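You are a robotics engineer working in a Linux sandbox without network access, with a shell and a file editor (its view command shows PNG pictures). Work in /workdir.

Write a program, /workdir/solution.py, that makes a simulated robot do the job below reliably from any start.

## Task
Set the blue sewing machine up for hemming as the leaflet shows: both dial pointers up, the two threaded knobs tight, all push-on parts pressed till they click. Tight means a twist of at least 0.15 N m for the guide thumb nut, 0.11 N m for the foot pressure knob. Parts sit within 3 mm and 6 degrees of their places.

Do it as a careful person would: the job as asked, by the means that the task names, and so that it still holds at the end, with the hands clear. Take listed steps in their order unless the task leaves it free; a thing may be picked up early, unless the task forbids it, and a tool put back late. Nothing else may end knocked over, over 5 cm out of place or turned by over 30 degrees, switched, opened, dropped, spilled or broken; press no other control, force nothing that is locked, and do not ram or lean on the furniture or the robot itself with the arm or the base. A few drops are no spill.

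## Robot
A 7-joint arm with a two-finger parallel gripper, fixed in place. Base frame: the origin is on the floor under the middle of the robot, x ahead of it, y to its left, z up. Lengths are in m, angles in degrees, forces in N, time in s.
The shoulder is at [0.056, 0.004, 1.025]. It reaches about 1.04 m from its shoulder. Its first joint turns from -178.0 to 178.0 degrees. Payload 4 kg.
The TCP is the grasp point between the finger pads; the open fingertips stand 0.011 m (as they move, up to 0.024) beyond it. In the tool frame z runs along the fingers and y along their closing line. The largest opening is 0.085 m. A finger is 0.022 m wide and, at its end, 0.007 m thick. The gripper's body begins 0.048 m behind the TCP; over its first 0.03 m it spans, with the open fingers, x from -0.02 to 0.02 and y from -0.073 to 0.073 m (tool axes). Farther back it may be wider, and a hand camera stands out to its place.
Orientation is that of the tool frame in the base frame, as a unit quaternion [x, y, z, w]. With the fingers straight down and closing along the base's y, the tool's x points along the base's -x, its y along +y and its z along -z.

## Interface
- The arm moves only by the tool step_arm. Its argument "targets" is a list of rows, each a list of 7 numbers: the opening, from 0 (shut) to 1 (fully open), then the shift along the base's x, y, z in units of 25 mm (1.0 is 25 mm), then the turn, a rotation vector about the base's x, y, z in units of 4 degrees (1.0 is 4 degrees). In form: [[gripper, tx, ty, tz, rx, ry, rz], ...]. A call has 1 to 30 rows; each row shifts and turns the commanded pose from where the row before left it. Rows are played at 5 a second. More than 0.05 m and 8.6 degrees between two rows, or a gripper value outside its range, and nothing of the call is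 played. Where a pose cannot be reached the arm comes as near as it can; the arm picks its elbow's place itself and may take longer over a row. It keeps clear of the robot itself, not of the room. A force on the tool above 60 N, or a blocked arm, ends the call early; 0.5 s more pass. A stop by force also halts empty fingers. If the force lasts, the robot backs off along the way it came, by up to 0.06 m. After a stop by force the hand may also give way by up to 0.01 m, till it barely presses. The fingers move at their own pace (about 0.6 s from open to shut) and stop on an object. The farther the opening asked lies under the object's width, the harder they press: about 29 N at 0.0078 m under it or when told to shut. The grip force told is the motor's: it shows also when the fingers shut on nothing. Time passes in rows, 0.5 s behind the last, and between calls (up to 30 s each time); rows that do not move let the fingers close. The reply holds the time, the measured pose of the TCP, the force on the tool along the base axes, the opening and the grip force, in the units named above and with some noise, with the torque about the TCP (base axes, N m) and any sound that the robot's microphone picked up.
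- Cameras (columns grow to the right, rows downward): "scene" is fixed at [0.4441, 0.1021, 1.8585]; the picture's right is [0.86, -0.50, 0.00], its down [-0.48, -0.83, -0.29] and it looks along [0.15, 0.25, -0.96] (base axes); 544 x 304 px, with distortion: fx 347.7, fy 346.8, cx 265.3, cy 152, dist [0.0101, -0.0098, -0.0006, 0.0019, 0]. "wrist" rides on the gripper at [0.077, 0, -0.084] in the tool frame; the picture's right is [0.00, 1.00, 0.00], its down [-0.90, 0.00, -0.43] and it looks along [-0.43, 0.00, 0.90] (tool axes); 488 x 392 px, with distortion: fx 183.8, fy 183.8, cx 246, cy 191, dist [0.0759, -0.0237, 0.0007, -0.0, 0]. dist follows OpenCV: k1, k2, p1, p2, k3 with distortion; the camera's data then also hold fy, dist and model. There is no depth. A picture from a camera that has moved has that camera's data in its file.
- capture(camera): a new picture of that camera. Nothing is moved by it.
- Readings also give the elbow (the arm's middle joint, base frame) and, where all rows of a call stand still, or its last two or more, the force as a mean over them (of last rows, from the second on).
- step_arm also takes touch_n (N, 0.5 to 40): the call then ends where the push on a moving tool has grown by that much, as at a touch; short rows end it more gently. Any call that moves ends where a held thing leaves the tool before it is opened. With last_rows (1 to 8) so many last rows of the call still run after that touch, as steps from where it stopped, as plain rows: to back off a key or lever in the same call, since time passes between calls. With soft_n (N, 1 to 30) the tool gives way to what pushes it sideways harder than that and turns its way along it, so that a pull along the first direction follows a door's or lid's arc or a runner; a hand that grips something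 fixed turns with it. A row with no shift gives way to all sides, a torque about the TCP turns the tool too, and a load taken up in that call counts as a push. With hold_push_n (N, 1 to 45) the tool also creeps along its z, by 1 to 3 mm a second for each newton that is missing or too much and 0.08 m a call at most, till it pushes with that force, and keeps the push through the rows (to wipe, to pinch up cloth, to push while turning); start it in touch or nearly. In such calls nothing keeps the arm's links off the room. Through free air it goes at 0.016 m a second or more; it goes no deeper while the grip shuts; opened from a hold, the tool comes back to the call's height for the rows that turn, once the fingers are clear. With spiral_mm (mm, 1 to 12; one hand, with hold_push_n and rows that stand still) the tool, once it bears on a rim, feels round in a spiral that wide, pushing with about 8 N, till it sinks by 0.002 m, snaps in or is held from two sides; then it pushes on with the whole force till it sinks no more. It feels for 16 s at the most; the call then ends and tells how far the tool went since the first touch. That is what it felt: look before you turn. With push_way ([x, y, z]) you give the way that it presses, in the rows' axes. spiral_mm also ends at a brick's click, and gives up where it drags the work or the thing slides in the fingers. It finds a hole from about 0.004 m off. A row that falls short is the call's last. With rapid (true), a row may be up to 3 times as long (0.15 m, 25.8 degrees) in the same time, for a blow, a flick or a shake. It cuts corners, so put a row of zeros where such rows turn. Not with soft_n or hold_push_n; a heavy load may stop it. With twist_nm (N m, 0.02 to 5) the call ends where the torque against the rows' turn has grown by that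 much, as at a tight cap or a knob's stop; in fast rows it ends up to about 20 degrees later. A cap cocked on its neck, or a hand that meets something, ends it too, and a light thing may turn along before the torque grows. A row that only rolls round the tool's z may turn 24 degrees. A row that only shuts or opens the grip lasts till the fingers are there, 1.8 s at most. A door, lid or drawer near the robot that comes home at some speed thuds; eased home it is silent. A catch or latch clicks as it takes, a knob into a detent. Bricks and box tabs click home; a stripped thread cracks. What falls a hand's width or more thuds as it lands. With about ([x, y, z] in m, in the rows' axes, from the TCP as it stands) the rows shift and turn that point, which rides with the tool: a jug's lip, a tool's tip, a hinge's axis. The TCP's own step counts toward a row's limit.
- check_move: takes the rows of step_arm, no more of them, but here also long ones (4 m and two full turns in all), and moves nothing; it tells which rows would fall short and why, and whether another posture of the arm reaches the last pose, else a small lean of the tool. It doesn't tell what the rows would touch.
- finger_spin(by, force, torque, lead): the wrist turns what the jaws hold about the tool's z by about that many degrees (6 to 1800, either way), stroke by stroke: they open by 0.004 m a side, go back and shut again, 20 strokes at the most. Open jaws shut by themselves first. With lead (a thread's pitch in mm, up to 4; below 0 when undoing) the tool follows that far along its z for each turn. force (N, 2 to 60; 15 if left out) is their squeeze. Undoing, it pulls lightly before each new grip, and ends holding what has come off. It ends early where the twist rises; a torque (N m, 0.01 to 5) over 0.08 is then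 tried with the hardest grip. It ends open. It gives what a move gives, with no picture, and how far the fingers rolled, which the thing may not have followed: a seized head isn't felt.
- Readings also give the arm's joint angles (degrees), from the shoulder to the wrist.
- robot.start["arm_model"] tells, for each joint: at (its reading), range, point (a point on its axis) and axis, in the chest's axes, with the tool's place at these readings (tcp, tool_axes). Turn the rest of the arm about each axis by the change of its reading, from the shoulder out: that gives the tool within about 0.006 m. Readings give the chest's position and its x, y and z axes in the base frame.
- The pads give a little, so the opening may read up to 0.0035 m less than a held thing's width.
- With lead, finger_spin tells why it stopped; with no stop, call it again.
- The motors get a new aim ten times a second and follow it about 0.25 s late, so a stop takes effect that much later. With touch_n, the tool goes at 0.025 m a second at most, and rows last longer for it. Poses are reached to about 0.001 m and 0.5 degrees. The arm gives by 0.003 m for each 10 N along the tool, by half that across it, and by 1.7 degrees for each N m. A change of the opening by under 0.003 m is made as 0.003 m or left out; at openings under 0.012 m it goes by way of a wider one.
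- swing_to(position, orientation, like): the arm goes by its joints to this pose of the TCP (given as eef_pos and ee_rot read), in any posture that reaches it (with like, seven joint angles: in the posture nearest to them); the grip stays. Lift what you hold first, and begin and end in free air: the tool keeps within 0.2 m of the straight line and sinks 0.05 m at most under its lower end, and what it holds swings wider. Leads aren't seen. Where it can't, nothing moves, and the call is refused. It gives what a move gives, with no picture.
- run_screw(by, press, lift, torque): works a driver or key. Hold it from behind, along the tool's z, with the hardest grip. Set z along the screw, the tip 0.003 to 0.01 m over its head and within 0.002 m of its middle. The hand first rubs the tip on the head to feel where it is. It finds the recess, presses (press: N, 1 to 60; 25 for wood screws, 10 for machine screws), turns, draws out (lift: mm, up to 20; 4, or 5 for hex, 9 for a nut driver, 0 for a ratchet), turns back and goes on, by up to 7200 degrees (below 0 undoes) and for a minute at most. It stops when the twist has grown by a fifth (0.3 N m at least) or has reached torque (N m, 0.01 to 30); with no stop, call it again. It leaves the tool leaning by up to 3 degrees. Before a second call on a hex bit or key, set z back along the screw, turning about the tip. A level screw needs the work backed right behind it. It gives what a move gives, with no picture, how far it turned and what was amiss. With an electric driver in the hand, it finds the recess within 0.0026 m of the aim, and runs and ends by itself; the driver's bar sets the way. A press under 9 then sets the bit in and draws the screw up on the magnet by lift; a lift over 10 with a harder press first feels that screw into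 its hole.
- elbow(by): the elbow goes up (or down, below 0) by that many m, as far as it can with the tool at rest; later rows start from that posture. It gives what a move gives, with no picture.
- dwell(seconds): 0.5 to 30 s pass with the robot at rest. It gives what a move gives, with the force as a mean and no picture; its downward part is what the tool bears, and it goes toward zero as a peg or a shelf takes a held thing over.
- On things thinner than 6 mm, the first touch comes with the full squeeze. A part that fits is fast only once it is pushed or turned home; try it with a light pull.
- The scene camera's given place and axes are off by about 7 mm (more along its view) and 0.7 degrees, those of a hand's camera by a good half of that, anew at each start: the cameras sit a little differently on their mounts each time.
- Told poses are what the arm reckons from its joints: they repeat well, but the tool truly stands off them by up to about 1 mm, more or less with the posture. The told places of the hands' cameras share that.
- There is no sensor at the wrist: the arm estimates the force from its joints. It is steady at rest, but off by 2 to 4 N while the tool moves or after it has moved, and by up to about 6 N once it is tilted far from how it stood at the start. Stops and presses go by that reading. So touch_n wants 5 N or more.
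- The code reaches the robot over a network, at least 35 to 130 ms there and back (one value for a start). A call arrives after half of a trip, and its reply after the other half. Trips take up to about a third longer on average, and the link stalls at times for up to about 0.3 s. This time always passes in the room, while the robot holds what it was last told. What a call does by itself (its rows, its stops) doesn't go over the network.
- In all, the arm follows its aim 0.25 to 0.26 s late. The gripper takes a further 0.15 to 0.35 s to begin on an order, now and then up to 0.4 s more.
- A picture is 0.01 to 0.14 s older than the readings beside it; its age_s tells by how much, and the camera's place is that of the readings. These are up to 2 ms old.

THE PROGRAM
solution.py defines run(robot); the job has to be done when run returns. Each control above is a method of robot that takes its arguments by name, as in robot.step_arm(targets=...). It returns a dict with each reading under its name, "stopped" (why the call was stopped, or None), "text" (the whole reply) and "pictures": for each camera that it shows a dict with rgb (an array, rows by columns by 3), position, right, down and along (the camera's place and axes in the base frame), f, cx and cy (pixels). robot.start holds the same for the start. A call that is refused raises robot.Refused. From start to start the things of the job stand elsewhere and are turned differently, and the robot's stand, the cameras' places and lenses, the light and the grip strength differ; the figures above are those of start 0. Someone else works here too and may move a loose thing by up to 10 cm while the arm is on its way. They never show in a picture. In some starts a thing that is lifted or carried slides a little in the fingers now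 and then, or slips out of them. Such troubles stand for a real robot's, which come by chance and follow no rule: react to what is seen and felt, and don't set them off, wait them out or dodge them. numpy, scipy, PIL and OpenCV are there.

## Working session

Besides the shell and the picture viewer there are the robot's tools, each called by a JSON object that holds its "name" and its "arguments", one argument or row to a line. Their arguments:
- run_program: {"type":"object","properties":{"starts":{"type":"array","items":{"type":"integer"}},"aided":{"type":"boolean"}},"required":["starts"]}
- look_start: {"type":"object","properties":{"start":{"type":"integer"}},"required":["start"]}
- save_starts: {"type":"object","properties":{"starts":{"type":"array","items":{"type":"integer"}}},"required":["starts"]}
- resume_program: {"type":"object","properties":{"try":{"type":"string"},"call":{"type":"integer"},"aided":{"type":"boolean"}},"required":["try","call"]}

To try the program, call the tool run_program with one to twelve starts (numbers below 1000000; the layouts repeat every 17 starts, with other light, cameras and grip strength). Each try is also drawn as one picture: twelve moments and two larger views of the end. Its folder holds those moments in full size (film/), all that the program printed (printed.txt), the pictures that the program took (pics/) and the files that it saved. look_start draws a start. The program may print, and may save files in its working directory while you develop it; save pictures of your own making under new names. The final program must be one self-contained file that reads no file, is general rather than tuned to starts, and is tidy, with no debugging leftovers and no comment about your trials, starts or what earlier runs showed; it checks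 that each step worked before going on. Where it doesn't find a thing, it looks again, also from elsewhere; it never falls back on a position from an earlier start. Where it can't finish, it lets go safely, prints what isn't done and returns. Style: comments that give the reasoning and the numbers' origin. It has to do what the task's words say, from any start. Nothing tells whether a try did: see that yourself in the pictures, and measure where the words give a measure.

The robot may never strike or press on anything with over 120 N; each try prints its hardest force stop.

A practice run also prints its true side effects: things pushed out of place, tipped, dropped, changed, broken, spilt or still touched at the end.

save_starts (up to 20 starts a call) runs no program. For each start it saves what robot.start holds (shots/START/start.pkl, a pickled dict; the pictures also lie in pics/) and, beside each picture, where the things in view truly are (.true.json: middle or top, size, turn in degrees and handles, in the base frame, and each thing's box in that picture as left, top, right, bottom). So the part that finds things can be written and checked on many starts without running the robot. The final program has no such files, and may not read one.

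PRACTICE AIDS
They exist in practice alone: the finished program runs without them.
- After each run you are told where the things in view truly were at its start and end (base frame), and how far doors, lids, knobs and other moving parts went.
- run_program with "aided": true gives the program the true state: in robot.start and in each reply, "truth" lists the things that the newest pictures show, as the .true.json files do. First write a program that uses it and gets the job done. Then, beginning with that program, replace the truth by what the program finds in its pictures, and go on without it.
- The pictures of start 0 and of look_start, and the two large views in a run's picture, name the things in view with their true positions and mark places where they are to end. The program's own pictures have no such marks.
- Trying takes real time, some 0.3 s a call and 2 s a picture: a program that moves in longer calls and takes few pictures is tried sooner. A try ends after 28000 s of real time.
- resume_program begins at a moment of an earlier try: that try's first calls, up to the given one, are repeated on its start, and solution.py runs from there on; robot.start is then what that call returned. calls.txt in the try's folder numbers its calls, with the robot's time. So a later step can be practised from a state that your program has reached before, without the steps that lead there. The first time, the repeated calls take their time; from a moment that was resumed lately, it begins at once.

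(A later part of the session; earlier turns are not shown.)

{"name": "run_program", "arguments": {
  "starts": [1012,1013,1014,1015,1016,1017,1018,1019,1020,1021,1022,1023]
}}

```text
start 1012: the program ran to its end; ended at 1712 s after 948 calls; force stops 0; side effects: none; picture: runs/048_start1012/film.png
truly, at the start (base frame, m): bobbin case middle [0.741, 0.134, 0.747], turned 91.0 degrees; wound bobbin middle [0.467, 0.485, 0.746], turned -142.0 degrees; hem guide middle [0.396, 0.387, 0.748], turned -65.0 degrees; top cover middle [0.426, 0.208, 0.746], turned -94.0 degrees; spool felt middle [0.547, 0.424, 0.754], turned -96.0 degrees; hemming thread spool middle [0.412, 0.045, 0.768], turned 12.0 degrees; bare steel bobbin middle [0.669, -0.02, 0.746], turned 42.0 degrees; bobbin cover middle [0.554, 0.49, 0.758], turned -96.0 degrees; guide thumb nut middle [0.35, 0.487, 0.745], turned 101.0 degrees; stitch dial middle [0.333, 0.225, 0.749], turned -5.0 degrees; length dial middle [0.398, -0.049, 0.749], turned 168.0 degrees; small handwheel middle [0.592, -0.029, 0.751], turned 11.0 degrees; foot pressure knob middle [0.336, -0.022, 0.749], turned 171.0 degrees; thread guide post middle [0.619, 0.487, 0.766], turned -96.0 degrees; tension wheel middle [0.465, -0.111, 0.747], turned -144.0 degrees; spool pin middle [0.611, 0.418, 0.791], turned -96.0 degrees
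truly, at the end (base frame, m): hem guide middle [0.503, 0.229, 0.803], turned -87.0 degrees; top cover middle [0.585, 0.159, 0.951], turned -90.0 degrees; spool felt middle [0.585, 0.135, 0.963], turned 24.0 degrees; hemming thread spool middle [0.585, 0.136, 0.993], turned 12.0 degrees; bare steel bobbin middle [0.585, 0.07, 0.964], turned -139.0 degrees; bobbin cover middle [0.506, 0.3, 0.797], turned -90.0 degrees; guide thumb nut middle [0.504, 0.228, 0.803], turned 159.0 degrees; stitch dial middle [0.531, 0.083, 0.906], turned -90.0 degrees; length dial middle [0.531, 0.083, 0.838], turned -90.0 degrees; small handwheel middle [0.582, 0.032, 0.906], turned -180.0 degrees; foot pressure knob middle [0.582, 0.301, 0.954], turned -84.0 degrees; thread guide post middle [0.585, 0.25, 0.966], turned -51.0 degrees; tension wheel middle [0.585, 0.203, 0.965], turned -130.0 degrees; spool cap middle [0.585, 0.135, 1.029], turned -165.0 degrees
top cover: it has shifted
The machine is set up.

start 1013: the program crashed; ended at 2286 s after 1307 calls; force stops 0; side effects: none; picture: runs/048_start1013/film.png
truly, at the start (base frame, m): bobbin case middle [0.088, 0.564, 0.747], turned 23.0 degrees; wound bobbin middle [0.23, 0.834, 0.746], turned -99.0 degrees; hem guide middle [0.058, 0.742, 0.748], turned -74.0 degrees; top cover middle [0.264, 0.419, 0.746], turned -27.0 degrees; spool felt middle [0.199, 0.603, 0.754], turned -28.0 degrees; hemming thread spool middle [0.508, 0.606, 0.768], turned 4.0 degrees; bare steel bobbin middle [0.593, 0.442, 0.746], turned 121.0 degrees; bobbin cover middle [0.141, 0.634, 0.758], turned -28.0 degrees; guide thumb nut middle [0.125, 0.515, 0.745], turned -48.0 degrees; stitch dial middle [0.527,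 0.388, 0.751], turned 138.0 degrees; length dial middle [0.44, 0.209, 0.749], turned -92.0 degrees; small handwheel middle [0.629, 0.378, 0.751], turned -67.0 degrees; foot pressure knob middle [0.424, 0.321, 0.749], turned -126.0 degrees; thread guide post middle [0.167, 0.694, 0.766], turned -28.0 degrees; tension wheel middle [0.601, 0.543, 0.747], turned -64.0 degrees; spool pin middle [0.229, 0.661, 0.791], turned -28.0 degrees
truly, at the end (base frame, m): hem guide middle [0.335, 0.519, 0.803], turned -45.0 degrees; top cover middle [0.443, 0.526, 0.951], turned -45.0 degrees; hemming thread spool middle [0.461, 0.512, 0.993], turned -56.0 degrees; bare steel bobbin middle [0.506, 0.463, 0.964], turned -29.0 degrees; bobbin cover middle [0.287, 0.57, 0.797], turned -45.0 degrees; guide thumb nut middle [0.337, 0.518, 0.803], turned -13.0 degrees; stitch dial middle [0.458, 0.434, 0.906], turned -45.0 degrees; length dial middle [0.458, 0.434, 0.838], turned -45.0 degrees; small handwheel middle [0.53, 0.434, 0.906], turned -135.0 degrees; foot pressure knob middle [0.34, 0.624, 0.954], turned 84.0 degrees; thread guide post middle [0.378, 0.59, 0.966], turned -149.0 degrees; tension wheel middle [0.412, 0.557, 0.965], turned -140.0 degrees; spool cap middle [0.639, 0.492, 0.747], turned -152.0 degrees; pin rack middle [0.179, 0.642, 0.749], turned -28.0 degrees
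hemming thread spool: the hand cannot get at it
hemming thread spool: it does not show in its place
hemming thread spool: the hand cannot get at it
Traceback (most recent call last):
  File "solution.py", line 2267, in run
    Job(robot).run()
    ~~~~~~~~~~~~~~^^
  File "solution.py", line 2259, in run
    while left and self.see_through(left[0].name, self.fit, left[0]):
                   ~~~~~~~~~~~~~~~~^^^^^^^^^^^^^^^^^^^^^^^^^^^^^^^^^
  File "solution.py", line 2250, in see_through
    step(*arguments)
    ~~~~^^^^^^^^^^^^
  File "solution.py", line 2209, in fit
    self.search(part)
    ~~~~~~~~~~~^^^^^^
  File "solution.py", line 1621, in search
    tried.append(self.look_closer(part, rough))
                 ~~~~~~~~~~~~~~~~^^^^^^^^^^^^^
  File "solution.py", line 1602, in look_closer
    for fine in self.sightings(part, views, rough.middle, 0.012)[:1] if views else ():
                ~~~~~~~~~~~~~~^^^^^^^^^^^^^^^^^^^^^^^^^^^^^^^^^^
  File "solution.py", line 1577, in sightings
    found += [sighting for sighting in finder.search(stance, foot * (stance is part), 24)
                                       ~~~~~~~~~~~~~^^^^^^^^^^^^^^^^^^^^^^^^^^^^^^^^^^^^^
  File "solution.py", line 1229, in search
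    sightings = [judge(part, pose, self.views, self.solids, self.table)
                 ~~~~~^^^^^^^^^^^^^^^^^^^^^^^^^^^^^^^^^^^^^^^^^^^^^^^^^
  File "solution.py", line 1267, in judge
    pose, share = align(views[:4], part.outline, pose, moves, solids + part.at(pose), reaches)
                  ~~~~~^^^^^^^^^^^^^^^^^^^^^^^^^^^^^^^^^^^^^^^^^^^^^^^^^^^^^^^^^^^^^^^^^^^^^^^
  File "solution.py", line 785, in align
    shown = [(view, edges[view.sees(moved(pose, edges)[:, 0], solids)]) for view, edges in shown]
                          ~~~~~~~~~^^^^^^^^^^^^^^^^^^^^^^^^^^^^^^^^^^
  File "solution.py", line 717, in sees
    seen = self.sample(self.project(points), self.free) > 0.99
           ~~~~~~~~~~~^^^^^^^^^^^^^^^^^^^^^^^^^^^^^^^^^
  File "solution.py", line 711, in sample
    grid = np.clip(pixels, -99, 9999).reshape(len(pixels), -1, 2).astype(np.float32)
           ~~~~~~~~~~~~~~~~~~~~~~~~~~~~~~~~~~^^^^^^^^^^^^^^^^^^^^
ValueError: cannot reshape array of size 0 into shape (0,newaxis,2)

start 1014: the program ran to its end; ended at 1709 s after 980 calls; force stops 0; side effects: none; picture: runs/048_start1014/film.png
truly, at the start (base frame, m): bobbin case middle [0.502, 0.185, 0.747], turned 24.0 degrees; wound bobbin middle [0.542, 0.479, 0.746], turned -17.0 degrees; hem guide middle [0.239, 0.44, 0.748], turned 74.0 degrees; top cover middle [0.448, 0.119, 0.746], turned -41.0 degrees; spool felt middle [0.419, 0.448, 0.754], turned -46.0 degrees; hemming thread spool middle [0.708, 0.406, 0.768], turned 116.0 degrees; bare steel bobbin middle [0.803, 0.08, 0.746], turned -129.0 degrees; bobbin cover middle [0.373, 0.496, 0.758], turned -46.0 degrees; guide thumb nut middle [0.152, 0.362, 0.745], turned -32.0 degrees; stitch dial middle [0.698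, -0.006, 0.749], turned -147.0 degrees; length dial middle [0.647, -0.067, 0.749], turned -76.0 degrees; small handwheel middle [0.676, 0.102, 0.751], turned -47.0 degrees; foot pressure knob middle [0.568, 0.104, 0.749], turned 47.0 degrees; thread guide post middle [0.416, 0.544, 0.766], turned -46.0 degrees; tension wheel middle [0.56, 0.008, 0.747], turned 48.0 degrees; spool pin middle [0.465, 0.494, 0.791], turned -46.0 degrees
truly, at the end (base frame, m): hem guide middle [0.512, 0.271, 0.803], turned -45.0 degrees; top cover middle [0.619, 0.279, 0.951], turned -45.0 degrees; spool felt middle [0.637, 0.261, 0.963], turned 44.0 degrees; hemming thread spool middle [0.637, 0.261, 0.993], turned 101.0 degrees; bare steel bobbin middle [0.682, 0.216, 0.964], turned -144.0 degrees; bobbin cover middle [0.464, 0.322, 0.797], turned -45.0 degrees; guide thumb nut middle [0.513, 0.27, 0.803], turned 70.0 degrees; stitch dial middle [0.635, 0.186, 0.906], turned -45.0 degrees; length dial middle [0.635, 0.186, 0.838], turned -45.0 degrees; small handwheel middle [0.707, 0.187, 0.906], turned -135.0 degrees; foot pressure knob middle [0.517, 0.377, 0.954], turned 124.0 degrees; thread guide post middle [0.555, 0.343, 0.966], turned -46.0 degrees; tension wheel middle [0.588, 0.31, 0.965], turned 63.0 degrees; spool cap middle [0.637, 0.261, 1.029], turned 13.0 degrees
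The machine is set up.

start 1015: the program ran to its end; ended at 1731 s after 998 calls; force stops 0; side effects: none; picture: runs/048_start1015/film.png
truly, at the start (base frame, m): bobbin case middle [0.512, 0.524, 0.747], turned -163.0 degrees; wound bobbin middle [0.386, 0.307, 0.746], turned 92.0 degrees; hem guide middle [0.349, 0.405, 0.748], turned 92.0 degrees; top cover middle [0.348, 0.115, 0.746], turned -99.0 degrees; spool felt middle [0.574, 0.354, 0.754], turned -91.0 degrees; hemming thread spool middle [0.639, 0.176, 0.768], turned 81.0 degrees; bare steel bobbin middle [0.434, -0.144, 0.746], turned -4.0 degrees; bobbin cover middle [0.576, 0.42, 0.758], turned -91.0 degrees; guide thumb nut middle [0.468, 0.342, 0.745], turned 85.0 degrees; stitch dial middle [0.717, -0.101, 0.749], turned 57.0 degrees; length dial middle [0.346, -0.157, 0.749], turned 55.0 degrees; small handwheel middle [0.53, -0.081, 0.751], turned -56.0 degrees; foot pressure knob middle [0.338, 0.263, 0.749], turned -175.0 degrees; thread guide post middle [0.641, 0.424, 0.766], turned -91.0 degrees; tension wheel middle [0.408, -0.071, 0.747], turned 113.0 degrees; spool pin middle [0.639, 0.354, 0.791], turned -91.0 degrees
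truly, at the end (base frame, m): hem guide middle [0.453, 0.18, 0.803], turned -90.0 degrees; top cover middle [0.535, 0.109, 0.951], turned -90.0 degrees; hemming thread spool middle [0.535, 0.086, 0.993], turned 141.0 degrees; bare steel bobbin middle [0.535, 0.02, 0.964], turned -4.0 degrees; bobbin cover middle [0.456, 0.25, 0.797], turned -90.0 degrees; guide thumb nut middle [0.454, 0.178, 0.803], turned 123.0 degrees; stitch dial middle [0.481, 0.033, 0.906], turned -90.0 degrees; foot pressure knob middle [0.532, 0.251, 0.954], turned -160.0 degrees; thread guide post middle [0.535, 0.2, 0.966], turned -92.0 degrees; spool cap middle [0.535, 0.086, 1.029], turned 63.0 degrees
The machine is set up.

start 1016: the program ran to its end; ended at 1954 s after 1070 calls; force stops 0; side effects: none; picture: runs/048_start1016/film.png
truly, at the start (base frame, m): bobbin case middle [0.395, 0.575, 0.747], turned 60.0 degrees; wound bobbin middle [0.436, 0.152, 0.746], turned 113.0 degrees; hem guide middle [0.213, 0.35, 0.748], turned 88.0 degrees; top cover middle [0.42, 0.078, 0.746], turned -48.0 degrees; spool felt middle [0.408, 0.331, 0.754], turned -45.0 degrees; hemming thread spool middle [0.609, -0.088, 0.768], turned -65.0 degrees; bare steel bobbin middle [0.647, -0.162, 0.746], turned 175.0 degrees; bobbin cover middle [0.362, 0.378, 0.758], turned -45.0 degrees; guide thumb nut middle [0.585, 0.485, 0.745], turned 74.0 degrees; stitch dial middle [0.669, -0.056, 0.749], turned -118.0 degrees; length dial middle [0.713, 0.013, 0.749], turned -155.0 degrees; small handwheel middle [0.774, 0.21, 0.751], turned -15.0 degrees; foot pressure knob middle [0.632, 0.358, 0.749], turned -21.0 degrees; thread guide post middle [0.405, 0.427, 0.766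], turned -45.0 degrees; tension wheel middle [0.557, 0.035, 0.747], turned -15.0 degrees; spool pin middle [0.454, 0.378, 0.791], turned -45.0 degrees
truly, at the end (base frame, m): hem guide middle [0.512, 0.2, 0.803], turned -45.0 degrees; top cover middle [0.619, 0.209, 0.951], turned -45.0 degrees; hemming thread spool middle [0.637, 0.192, 0.993], turned 146.0 degrees; bare steel bobbin middle [0.682, 0.145, 0.964], turned 175.0 degrees; bobbin cover middle [0.464, 0.252, 0.797], turned 135.0 degrees; guide thumb nut middle [0.513, 0.199, 0.803], turned 115.0 degrees; stitch dial middle [0.635, 0.116, 0.906], turned -45.0 degrees; length dial middle [0.635, 0.116, 0.838], turned -45.0 degrees; small handwheel middle [0.707, 0.116, 0.906], turned -135.0 degrees; foot pressure knob middle [0.517, 0.306, 0.954], turned 8.0 degrees; thread guide post middle [0.555, 0.272, 0.966], turned -46.0 degrees; tension wheel middle [0.588, 0.239, 0.965], turned -90.0 degrees; spool cap middle [0.637, 0.192, 1.029], turned -58.0 degrees
small handwheel: it slipped out of the fingers
The machine is set up.

start 1017: the program ran to its end; ended at 1919 s after 1081 calls; force stops 0; side effects: none; picture: runs/048_start1017/film.png
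truly, at the start (base frame, m): bobbin case middle [0.321, -0.377, 0.747], turned -8.0 degrees; wound bobbin middle [0.31, -0.306, 0.746], turned 146.0 degrees; hem guide middle [0.26, -0.179, 0.748], turned -2.0 degrees; top cover middle [0.249, -0.342, 0.746], turned -88.0 degrees; spool felt middle [0.336, -0.072, 0.754], turned -92.0 degrees; hemming thread spool middle [0.585, -0.551, 0.768], turned 54.0 degrees; bare steel bobbin middle [0.288, -0.617, 0.746], turned -103.0 degrees; bobbin cover middle [0.338, -0.006, 0.758], turned -92.0 degrees; guide thumb nut middle [0.338, -0.179, 0.745], turned -174.0 degrees; stitch dial middle [0.643, -0.328, 0.749], turned 85.0 degrees; length dial middle [0.37, -0.488, 0.749], turned 112.0 degrees; small handwheel middle [0.282, -0.546, 0.751], turned -86.0 degrees; foot pressure knob middle [0.576, -0.439, 0.749], turned -135.0 degrees; thread guide post middle [0.403, -0.003, 0.766], turned -92.0 degrees; tension wheel middle [0.5, -0.5, 0.747], turned -165.0 degrees; spool pin middle [0.401, -0.073, 0.791], turned -92.0 degrees
truly, at the end (base frame, m): hem guide middle [0.404, -0.27, 0.803], turned -90.0 degrees; top cover middle [0.486, -0.341, 0.951], turned -90.0 degrees; spool felt middle [0.485, -0.365, 0.963], turned 73.0 degrees; hemming thread spool middle [0.486, -0.366, 0.993], turned -3.0 degrees; bare steel bobbin middle [0.485, -0.43, 0.964], turned -164.0 degrees; bobbin cover middle [0.406, -0.2, 0.797], turned 90.0 degrees; guide thumb nut middle [0.404, -0.272, 0.803], turned 146.0 degrees; stitch dial middle [0.431, -0.417, 0.906], turned -90.0 degrees; length dial middle [0.431, -0.417, 0.838], turned -90.0 degrees; small handwheel middle [0.482, -0.468, 0.906], turned 0.0 degrees; foot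 pressure knob middle [0.482, -0.199, 0.954], turned -118.0 degrees; thread guide post middle [0.485, -0.25, 0.966], turned 118.0 degrees; tension wheel middle [0.485, -0.297, 0.965], turned 59.0 degrees; spool cap middle [0.486, -0.365, 1.029], turned -18.0 degrees
guide thumb nut: the pads did not keep hold of it
foot pressure knob: it slipped out of the fingers
The machine is set up.

start 1018: the program ran to its end; ended at 1862 s after 1030 calls; force stops 0; side effects: none; picture: runs/048_start1018/film.png
truly, at the start (base frame, m): bobbin case middle [0.442, 0.425, 0.747], turned 28.0 degrees; wound bobbin middle [0.654, 0.067, 0.746], turned -117.0 degrees; hem guide middle [0.37, 0.276, 0.748], turned -149.0 degrees; top cover middle [0.339, 0.054, 0.746], turned -79.0 degrees; spool felt middle [0.5, 0.258, 0.754], turned -87.0 degrees; hemming thread spool middle [0.662, -0.096, 0.768], turned -177.0 degrees; bare steel bobbin middle [0.46, -0.278, 0.746], turned 109.0 degrees; bobbin cover middle [0.497, 0.323, 0.758], turned -87.0 degrees; guide thumb nut middle [0.361, -0.182, 0.745], turned 24.0 degrees; stitch dial middle [0.729, -0.112, 0.749], turned 156.0 degrees; length dial middle [0.429, -0.193, 0.749], turned 1.0 degrees; small handwheel middle [0.516, -0.216, 0.751], turned -102.0 degrees; foot pressure knob middle [0.31, -0.252, 0.749], turned 82.0 degrees; thread guide post middle [0.562, 0.331, 0.766], turned -87.0 degrees; tension wheel middle [0.361, -0.129, 0.747], turned -49.0 degrees; spool pin middle [0.565, 0.261, 0.791], turned -87.0 degrees
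truly, at the end (base frame, m): hem guide middle [0.453, 0.08, 0.803], turned -88.0 degrees; top cover middle [0.535, 0.01, 0.951], turned -90.0 degrees; hemming thread spool middle [0.535, -0.014, 0.993], turned -177.0 degrees; bare steel bobbin middle [0.535, -0.08, 0.964], turned 109.0 degrees; bobbin cover middle [0.456, 0.15, 0.797], turned 90.0 degrees; guide thumb nut middle [0.454, 0.078, 0.803], turned -86.0 degrees; stitch dial middle [0.481, -0.067, 0.906], turned -90.0 degrees; length dial middle [0.481, -0.067, 0.838], turned -90.0 degrees; small handwheel middle [0.532, -0.118, 0.906], turned -180.0 degrees; foot pressure knob middle [0.532, 0.151, 0.954], turned 81.0 degrees; thread guide post middle [0.535, 0.1, 0.966], turned -87.0 degrees; tension wheel middle [0.535, 0.053, 0.965], turned -139.0 degrees; spool cap middle [0.535, -0.014, 1.029], turned -83.0 degrees; leaflet middle [0.884, 0.11, 1.043], turned -90.0 degrees
The machine is set up.

start 1019: the program ran to its end; ended at 1874 s after 1034 calls; force stops 0; side effects: none; picture: runs/048_start1019/film.png
truly, at the start (base frame, m): bobbin case middle [0.565, 0.425, 0.747], turned -134.0 degrees; wound bobbin middle [0.221, 0.43, 0.746], turned -20.0 degrees; hem guide middle [0.187, 0.314, 0.748], turned 143.0 degrees; top cover middle [0.392, 0.183, 0.746], turned -53.0 degrees; spool felt middle [0.382, 0.401, 0.754], turned -48.0 degrees; hemming thread spool middle [0.486, 0.065, 0.768], turned 14.0 degrees; bare steel bobbin middle [0.608, 0.058, 0.746], turned 100.0 degrees; bobbin cover middle [0.338, 0.45, 0.758], turned -48.0 degrees; guide thumb nut middle [0.239, 0.249, 0.745], turned 67.0 degrees; stitch dial middle [0.65, 0.337, 0.749], turned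 -179.0 degrees; length dial middle [0.755, 0.272, 0.749], turned 105.0 degrees; small handwheel middle [0.846, 0.148, 0.751], turned -49.0 degrees; foot pressure knob middle [0.682, 0.081, 0.749], turned 7.0 degrees; thread guide post middle [0.383, 0.497, 0.766], turned -48.0 degrees; tension wheel middle [0.686, -0.043, 0.747], turned 154.0 degrees; spool pin middle [0.429, 0.445, 0.791], turned -48.0 degrees
truly, at the end (base frame, m): hem guide middle [0.477, 0.236, 0.803], turned -45.0 degrees; top cover middle [0.584, 0.244, 0.951], turned -45.0 degrees; spool felt middle [0.601, 0.226, 0.963], turned 101.0 degrees; hemming thread spool middle [0.602, 0.226, 0.993], turned -136.0 degrees; bare steel bobbin middle [0.647, 0.18, 0.964], turned -79.0 degrees; bobbin cover middle [0.429, 0.287, 0.797], turned 135.0 degrees; guide thumb nut middle [0.478, 0.235, 0.803], turned 164.0 degrees; stitch dial middle [0.6, 0.151, 0.906], turned -45.0 degrees; length dial middle [0.6, 0.151, 0.838], turned -45.0 degrees; small handwheel middle [0.672, 0.151, 0.906], turned -135.0 degrees; foot pressure knob middle [0.482, 0.342, 0.954], turned -99.0 degrees; thread guide post middle [0.52, 0.308, 0.966], turned -48.0 degrees; tension wheel middle [0.553, 0.274, 0.965], turned 169.0 degrees; spool cap middle [0.602, 0.226, 1.029], turned -48.0 degrees
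wound bobbin: the fingers did not get hold of it
The machine is set up.

start 1020: the program ran to its end; ended at 1853 s after 1058 calls; force stops 0; side effects: none; picture: runs/048_start1020/film.png
truly, at the start (base frame, m): bobbin case middle [0.5, 0.193, 0.747], turned -52.0 degrees; wound bobbin middle [0.316, 0.232, 0.746], turned -114.0 degrees; hem guide middle [0.282, 0.324, 0.748], turned -43.0 degrees; top cover middle [0.442, 0.152, 0.746], turned -45.0 degrees; spool felt middle [0.361, 0.395, 0.754], turned -45.0 degrees; hemming thread spool middle [0.757, 0.159, 0.768], turned -158.0 degrees; bare steel bobbin middle [0.621, 0.072, 0.746], turned 153.0 degrees; bobbin cover middle [0.314, 0.442, 0.758], turned -45.0 degrees; guide thumb nut middle [0.614, 0.414, 0.745], turned -27.0 degrees; stitch dial middle [0.649, 0.008, 0.749], turned -11.0 degrees; length dial middle [0.703, 0.099, 0.749], turned -109.0 degrees; small handwheel middle [0.825, 0.207, 0.751], turned 77.0 degrees; foot pressure knob middle [0.366, 0.284, 0.749], turned -101.0 degrees; thread guide post middle [0.356, 0.491, 0.766], turned -45.0 degrees; tension wheel middle [0.35, 0.156, 0.747], turned 55.0 degrees; spool pin middle [0.406, 0.442, 0.791], turned -45.0 degrees
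truly, at the end (base frame, m): hem guide middle [0.512, 0.271, 0.803], turned -45.0 degrees; top cover middle [0.62, 0.278, 0.951], turned -45.0 degrees; spool felt middle [0.636, 0.261, 0.963], turned -134.0 degrees; hemming thread spool middle [0.636, 0.261, 0.993], turned 97.0 degrees; bare steel bobbin middle [0.682, 0.216, 0.964], turned -28.0 degrees; bobbin cover middle [0.464, 0.322, 0.797], turned 135.0 degrees; guide thumb nut middle [0.513, 0.27, 0.803], turned -151.0 degrees; stitch dial middle [0.635, 0.186, 0.906], turned -45.0 degrees; length dial middle [0.635, 0.186, 0.838], turned -45.0 degrees; small handwheel middle [0.707, 0.187, 0.906], turned -135.0 degrees; foot pressure knob middle [0.517, 0.377, 0.954], turned 4.0 degrees; thread guide post middle [0.555, 0.343, 0.966], turned -44.0 degrees; tension wheel middle [0.588, 0.31, 0.965], turned -125.0 degrees; spool cap middle [0.636, 0.261, 1.029], turned 135.0 degrees
The machine is set up.

start 1021: the program ran to its end; ended at 1851 s after 1055 calls; force stops 0; side effects: none; picture: runs/048_start1021/film.png
truly, at the start (base frame, m): bobbin case middle [0.272, 0.641, 0.747], turned -111.0 degrees; wound bobbin middle [0.116, 0.405, 0.746], turned -151.0 degrees; hem guide middle [0.061, 0.329, 0.748], turned 165.0 degrees; top cover middle [0.288, 0.307, 0.746], turned -3.0 degrees; spool felt middle [0.12, 0.492, 0.754], turned -12.0 degrees; hemming thread spool middle [0.551, 0.577, 0.768], turned -22.0 degrees; bare steel bobbin middle [0.683, 0.282, 0.746], turned 56.0 degrees; bobbin cover middle [0.056, 0.506, 0.758], turned -12.0 degrees; guide thumb nut middle [0.454, 0.36, 0.745], turned -141.0 degrees; stitch dial middle [0.581, 0.459, 0.749], turned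 73.0 degrees; length dial middle [0.675, 0.444, 0.749], turned 116.0 degrees; small handwheel middle [0.583, 0.664, 0.751], turned -126.0 degrees; foot pressure knob middle [0.356, 0.376, 0.749], turned 166.0 degrees; thread guide post middle [0.064, 0.57, 0.766], turned -12.0 degrees; tension wheel middle [0.538, 0.385, 0.747], turned 67.0 degrees; spool pin middle [0.132, 0.556, 0.791], turned -12.0 degrees
truly, at the end (base frame, m): hem guide middle [0.321, 0.454, 0.803], turned 0.0 degrees; top cover middle [0.391, 0.534, 0.951], turned 0.0 degrees; spool felt middle [0.415, 0.536, 0.963], turned 79.0 degrees; hemming thread spool middle [0.416, 0.536, 0.993], turned 22.0 degrees; bare steel bobbin middle [0.48, 0.535, 0.964], turned 147.0 degrees; bobbin cover middle [0.25, 0.456, 0.797], turned -180.0 degrees; guide thumb nut middle [0.322, 0.454, 0.803], turned -130.0 degrees; stitch dial middle [0.468, 0.481, 0.906], turned 0.0 degrees; length dial middle [0.468, 0.481, 0.838], turned 0.0 degrees; small handwheel middle [0.518, 0.532, 0.906], turned -90.0 degrees; foot pressure knob middle [0.249, 0.532, 0.954], turned -134.0 degrees; thread guide post middle [0.3, 0.535, 0.966], turned -11.0 degrees; tension wheel middle [0.347, 0.535, 0.965], turned -19.0 degrees; spool cap middle [0.415, 0.535, 1.029], turned 128.0 degrees
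small handwheel: it was not where it had been seen
The machine is set up.

start 1022: the program ran to its end; ended at 1960 s after 1079 calls; force stops 0; side effects: none; picture: runs/048_start1022/film.png
truly, at the start (base frame, m): bobbin case middle [0.676, -0.115, 0.747], turned 28.0 degrees; wound bobbin middle [0.265, -0.351, 0.746], turned 118.0 degrees; hem guide middle [0.536, -0.086, 0.748], turned -107.0 degrees; top cover middle [0.202, -0.288, 0.746], turned -133.0 degrees; spool felt middle [0.593, -0.306, 0.754], turned -113.0 degrees; hemming thread spool middle [0.288, -0.679, 0.768], turned -70.0 degrees; bare steel bobbin middle [0.191, -0.53, 0.746], turned -46.0 degrees; bobbin cover middle [0.619, -0.245, 0.758], turned -113.0 degrees; guide thumb nut middle [0.31, -0.15, 0.745], turned 120.0 degrees; stitch dial middle [0.279, -0.585, 0.749], turned -37.0 degrees; length dial middle [0.106, -0.58, 0.749], turned 4.0 degrees; small handwheel middle [0.483, -0.543, 0.751], turned -65.0 degrees; foot pressure knob middle [0.123, -0.492, 0.749], turned 117.0 degrees; thread guide post middle [0.681, -0.266, 0.766], turned -113.0 degrees; tension wheel middle [0.31, -0.296, 0.747], turned -70.0 degrees; spool pin middle [0.653, -0.33, 0.791], turned -113.0 degrees
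truly, at the end (base frame, m): hem guide middle [0.377, -0.335, 0.803], turned -135.0 degrees; top cover middle [0.385, -0.442, 0.951], turned -135.0 degrees; spool felt middle [0.368, -0.46, 0.963], turned -68.0 degrees; hemming thread spool middle [0.368, -0.461, 0.993], turned -70.0 degrees; bare steel bobbin middle [0.322, -0.505, 0.964], turned -136.0 degrees; bobbin cover middle [0.429, -0.287, 0.797], turned -135.0 degrees; guide thumb nut middle [0.376, -0.337, 0.803], turned -2.0 degrees; stitch dial middle [0.292, -0.458, 0.906], turned -135.0 degrees; length dial middle [0.292, -0.458, 0.838], turned -135.0 degrees; small handwheel middle [0.293, -0.53, 0.906], turned -45.0 degrees; foot pressure knob middle [0.483, -0.34, 0.954], turned 117.0 degrees; thread guide post middle [0.449, -0.378, 0.966], turned -113.0 degrees; tension wheel middle [0.416, -0.412, 0.965], turned 34.0 degrees; spool cap middle [0.369, -0.46, 1.029], turned -116.0 degrees
small handwheel: it was not where it had been seen
small handwheel: it slipped out of the fingers
The machine is set up.

start 1023: the program ran to its end; ended at 1822 s after 1033 calls; force stops 0; side effects: none; picture: runs/048_start1023/film.png
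truly, at the start (base frame, m): bobbin case middle [0.31, 0.59, 0.747], turned 103.0 degrees; wound bobbin middle [0.671, 0.384, 0.746], turned -95.0 degrees; hem guide middle [0.247, 0.33, 0.748], turned -177.0 degrees; top cover middle [0.442, 0.152, 0.746], turned -45.0 degrees; spool felt middle [0.396, 0.41, 0.754], turned -25.0 degrees; hemming thread spool middle [0.576, 0.067, 0.768], turned -87.0 degrees; bare steel bobbin middle [0.584, 0.001, 0.746], turned 144.0 degrees; bobbin cover middle [0.336, 0.438, 0.758], turned -25.0 degrees; guide thumb nut middle [0.402, 0.103, 0.745], turned -134.0 degrees; stitch dial middle [0.85, 0.134, 0.749], turned 105.0 degrees; length dial middle [0.693, 0.025, 0.749], turned -65.0 degrees; small handwheel middle [0.803, 0.308, 0.751], turned 106.0 degrees; foot pressure knob middle [0.375, 0.288, 0.749], turned -31.0 degrees; thread guide post middle [0.359, 0.499, 0.766], turned -25.0 degrees; tension wheel middle [0.735, 0.071, 0.747], turned -157.0 degrees; spool pin middle [0.423, 0.469, 0.791], turned -25.0 degrees
truly, at the end (base frame, m): hem guide middle [0.512, 0.271, 0.803], turned -46.0 degrees; top cover middle [0.619, 0.279, 0.951], turned -45.0 degrees; spool felt middle [0.637, 0.262, 0.963], turned 49.0 degrees; hemming thread spool middle [0.637, 0.261, 0.993], turned 123.0 degrees; bare steel bobbin middle [0.683, 0.216, 0.964], turned -172.0 degrees; bobbin cover middle [0.464, 0.322, 0.797], turned 135.0 degrees; guide thumb nut middle [0.513, 0.27, 0.803], turned 87.0 degrees; stitch dial middle [0.635, 0.186, 0.906], turned -45.0 degrees; length dial middle [0.635, 0.186, 0.838], turned -45.0 degrees; small handwheel middle [0.707, 0.187, 0.906], turned 45.0 degrees; foot pressure knob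 middle [0.517, 0.377, 0.954], turned 58.0 degrees; thread guide post middle [0.555, 0.343, 0.966], turned -25.0 degrees; tension wheel middle [0.588, 0.31, 0.965], turned 128.0 degrees; spool cap middle [0.636, 0.262, 1.029], turned 69.0 degrees
bare steel bobbin: it slipped out of the fingers
The machine is set up.
```

```bash
cd /workdir && tail -330 runs/048_start1013/calls.txt | cut -c1-160 | awk 'NR%1==0' | head -140
```

```text
978 1723.2 s step_arm
979 1727.5 s step_arm
980 1729.4 s swing_to
981 1731.2 s swing_to
982 1732.2 s step_arm
983 1732.9 s step_arm
984 1734.4 s step_arm
985 1735.5 s dwell
986 1735.5 s capture
987 1736.9 s step_arm
988 1737.6 s step_arm
989 1739.0 s step_arm
990 1740.1 s step_arm
991 1741.9 s step_arm
992 1748.4 s step_arm
993 1750.7 s swing_to
994 1753.1 s swing_to
995 1755.5 s swing_to
996 1757.4 s step_arm
997 1758.1 s step_arm
998 1758.9 s step_arm
999 1760.1 s step_arm
1000 1760.8 s step_arm
1001 1762.8 s step_arm
1002 1763.9 s step_arm
1003 1765.1 s step_arm
1004 1769.2 s step_arm
1005 1771.7 s swing_to
1006 1774.0 s swing_to
1007 1776.5 s swing_to
1008 1778.9 s swing_to
1009 1781.3 s swing_to
1010 1783.8 s swing_to
1011 1786.2 s swing_to
1012 1788.6 s swing_to
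1013 1791.2 s swing_to
1014 1792.0 s step_arm
1015 1792.7 s step_arm
1016 1793.7 s step_arm
1017 1794.7 s dwell
1018 1794.8 s capture
1019 1797.1 s step_arm
1020 1797.8 s step_arm
1021 1799.0 s step_arm
1022 1800.6 s step_arm
1023 1803.3 s step_arm
1024 1806.5 s step_arm
1025 1809.0 s swing_to
1026 1811.5 s swing_to
1027 1814.0 s swing_to
1028 1816.5 s swing_to
1029 1818.9 s swing_to
1030 1820.2 s step_arm
1031 1821.0 s step_arm
1032 1821.8 s step_arm
1033 1823.0 s step_arm
1034 1823.8 s step_arm
1035 1825.9 s step_arm
1036 1846.5 s step_arm
1037 1847.8 s step_arm
1038 1849.3 s step_arm
1039 1850.8 s step_arm
1040 1851.9 s dwell
1041 1851.9 s capture
1042 1854.0 s swing_to
1043 1855.8 s swing_to
1044 1856.5 s step_arm
1045 1857.3 s step_arm
1046 1858.8 s step_arm
1047 1859.9 s dwell
1048 1859.9 s capture
1049 1862.1 s swing_to
1050 1864.1 s swing_to
1051 1866.0 s swing_to
1052 1866.8 s step_arm
1053 1867.5 s step_arm
1054 1868.6 s dwell
1055 1868.6 s capture
1056 1871.7 s swing_to
1057 1873.7 s swing_to
1058 1875.8 s swing_to
1059 1877.9 s swing_to
1060 1878.7 s step_arm
1061 1879.7 s dwell
1062 1879.8 s capture
1063 1882.5 s swing_to
1064 1883.4 s step_arm
1065 1884.9 s step_arm
1066 1885.6 s step_arm
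1067 1886.7 s dwell
1068 1886.7 s capture
1069 1899.3 s step_arm
1070 1900.9 s swing_to
1071 1902.4 s swing_to
1072 1903.2 s step_arm
1073 1903.9 s step_arm
1074 1905.0 s dwell
1075 1905.0 s capture
1076 1908.2 s swing_to
1077 1909.9 s swing_to
1078 1910.7 s step_arm
1079 1911.7 s dwell
1080 1911.8 s capture
1081 1915.0 s swing_to
1082 1917.0 s swing_to
1083 1917.8 s step_arm
1084 1918.5 s step_arm
1085 1919.6 s dwell
1086 1919.6 s capture
1087 1922.4 s swing_to
1088 1924.0 s swing_to
1089 1925.0 s dwell
1090 1925.1 s capture
1091 1937.5 s swing_to
1092 1939.1 s swing_to
1093 1939.9 s step_arm
1094 1940.6 s step_arm
1095 1941.7 s dwell
1096 1941.7 s capture
1097 1944.7 s swing_to
1098 1945.5 s step_arm
1099 1946.6 s dwell
1100 1946.6 s capture
1101 1949.7 s swing_to
1102 1950.4 s step_arm
1103 1951.2 s step_arm
1104 1952.2 s dwell
1105 1952.2 s capture
1106 1955.2 s swing_to
1107 1956.0 s step_arm
1108 1956.7 s step_arm
1109 1957.8 s dwell
1110 1957.8 s capture
1111 1964.8 s swing_to
1112 1967.2 s swing_to
1113 1969.6 s swing_to
1114 1971.9 s swing_to
1115 1972.7 s step_arm
1116 1973.4 s step_arm
1117 1974.5 s dwell
```

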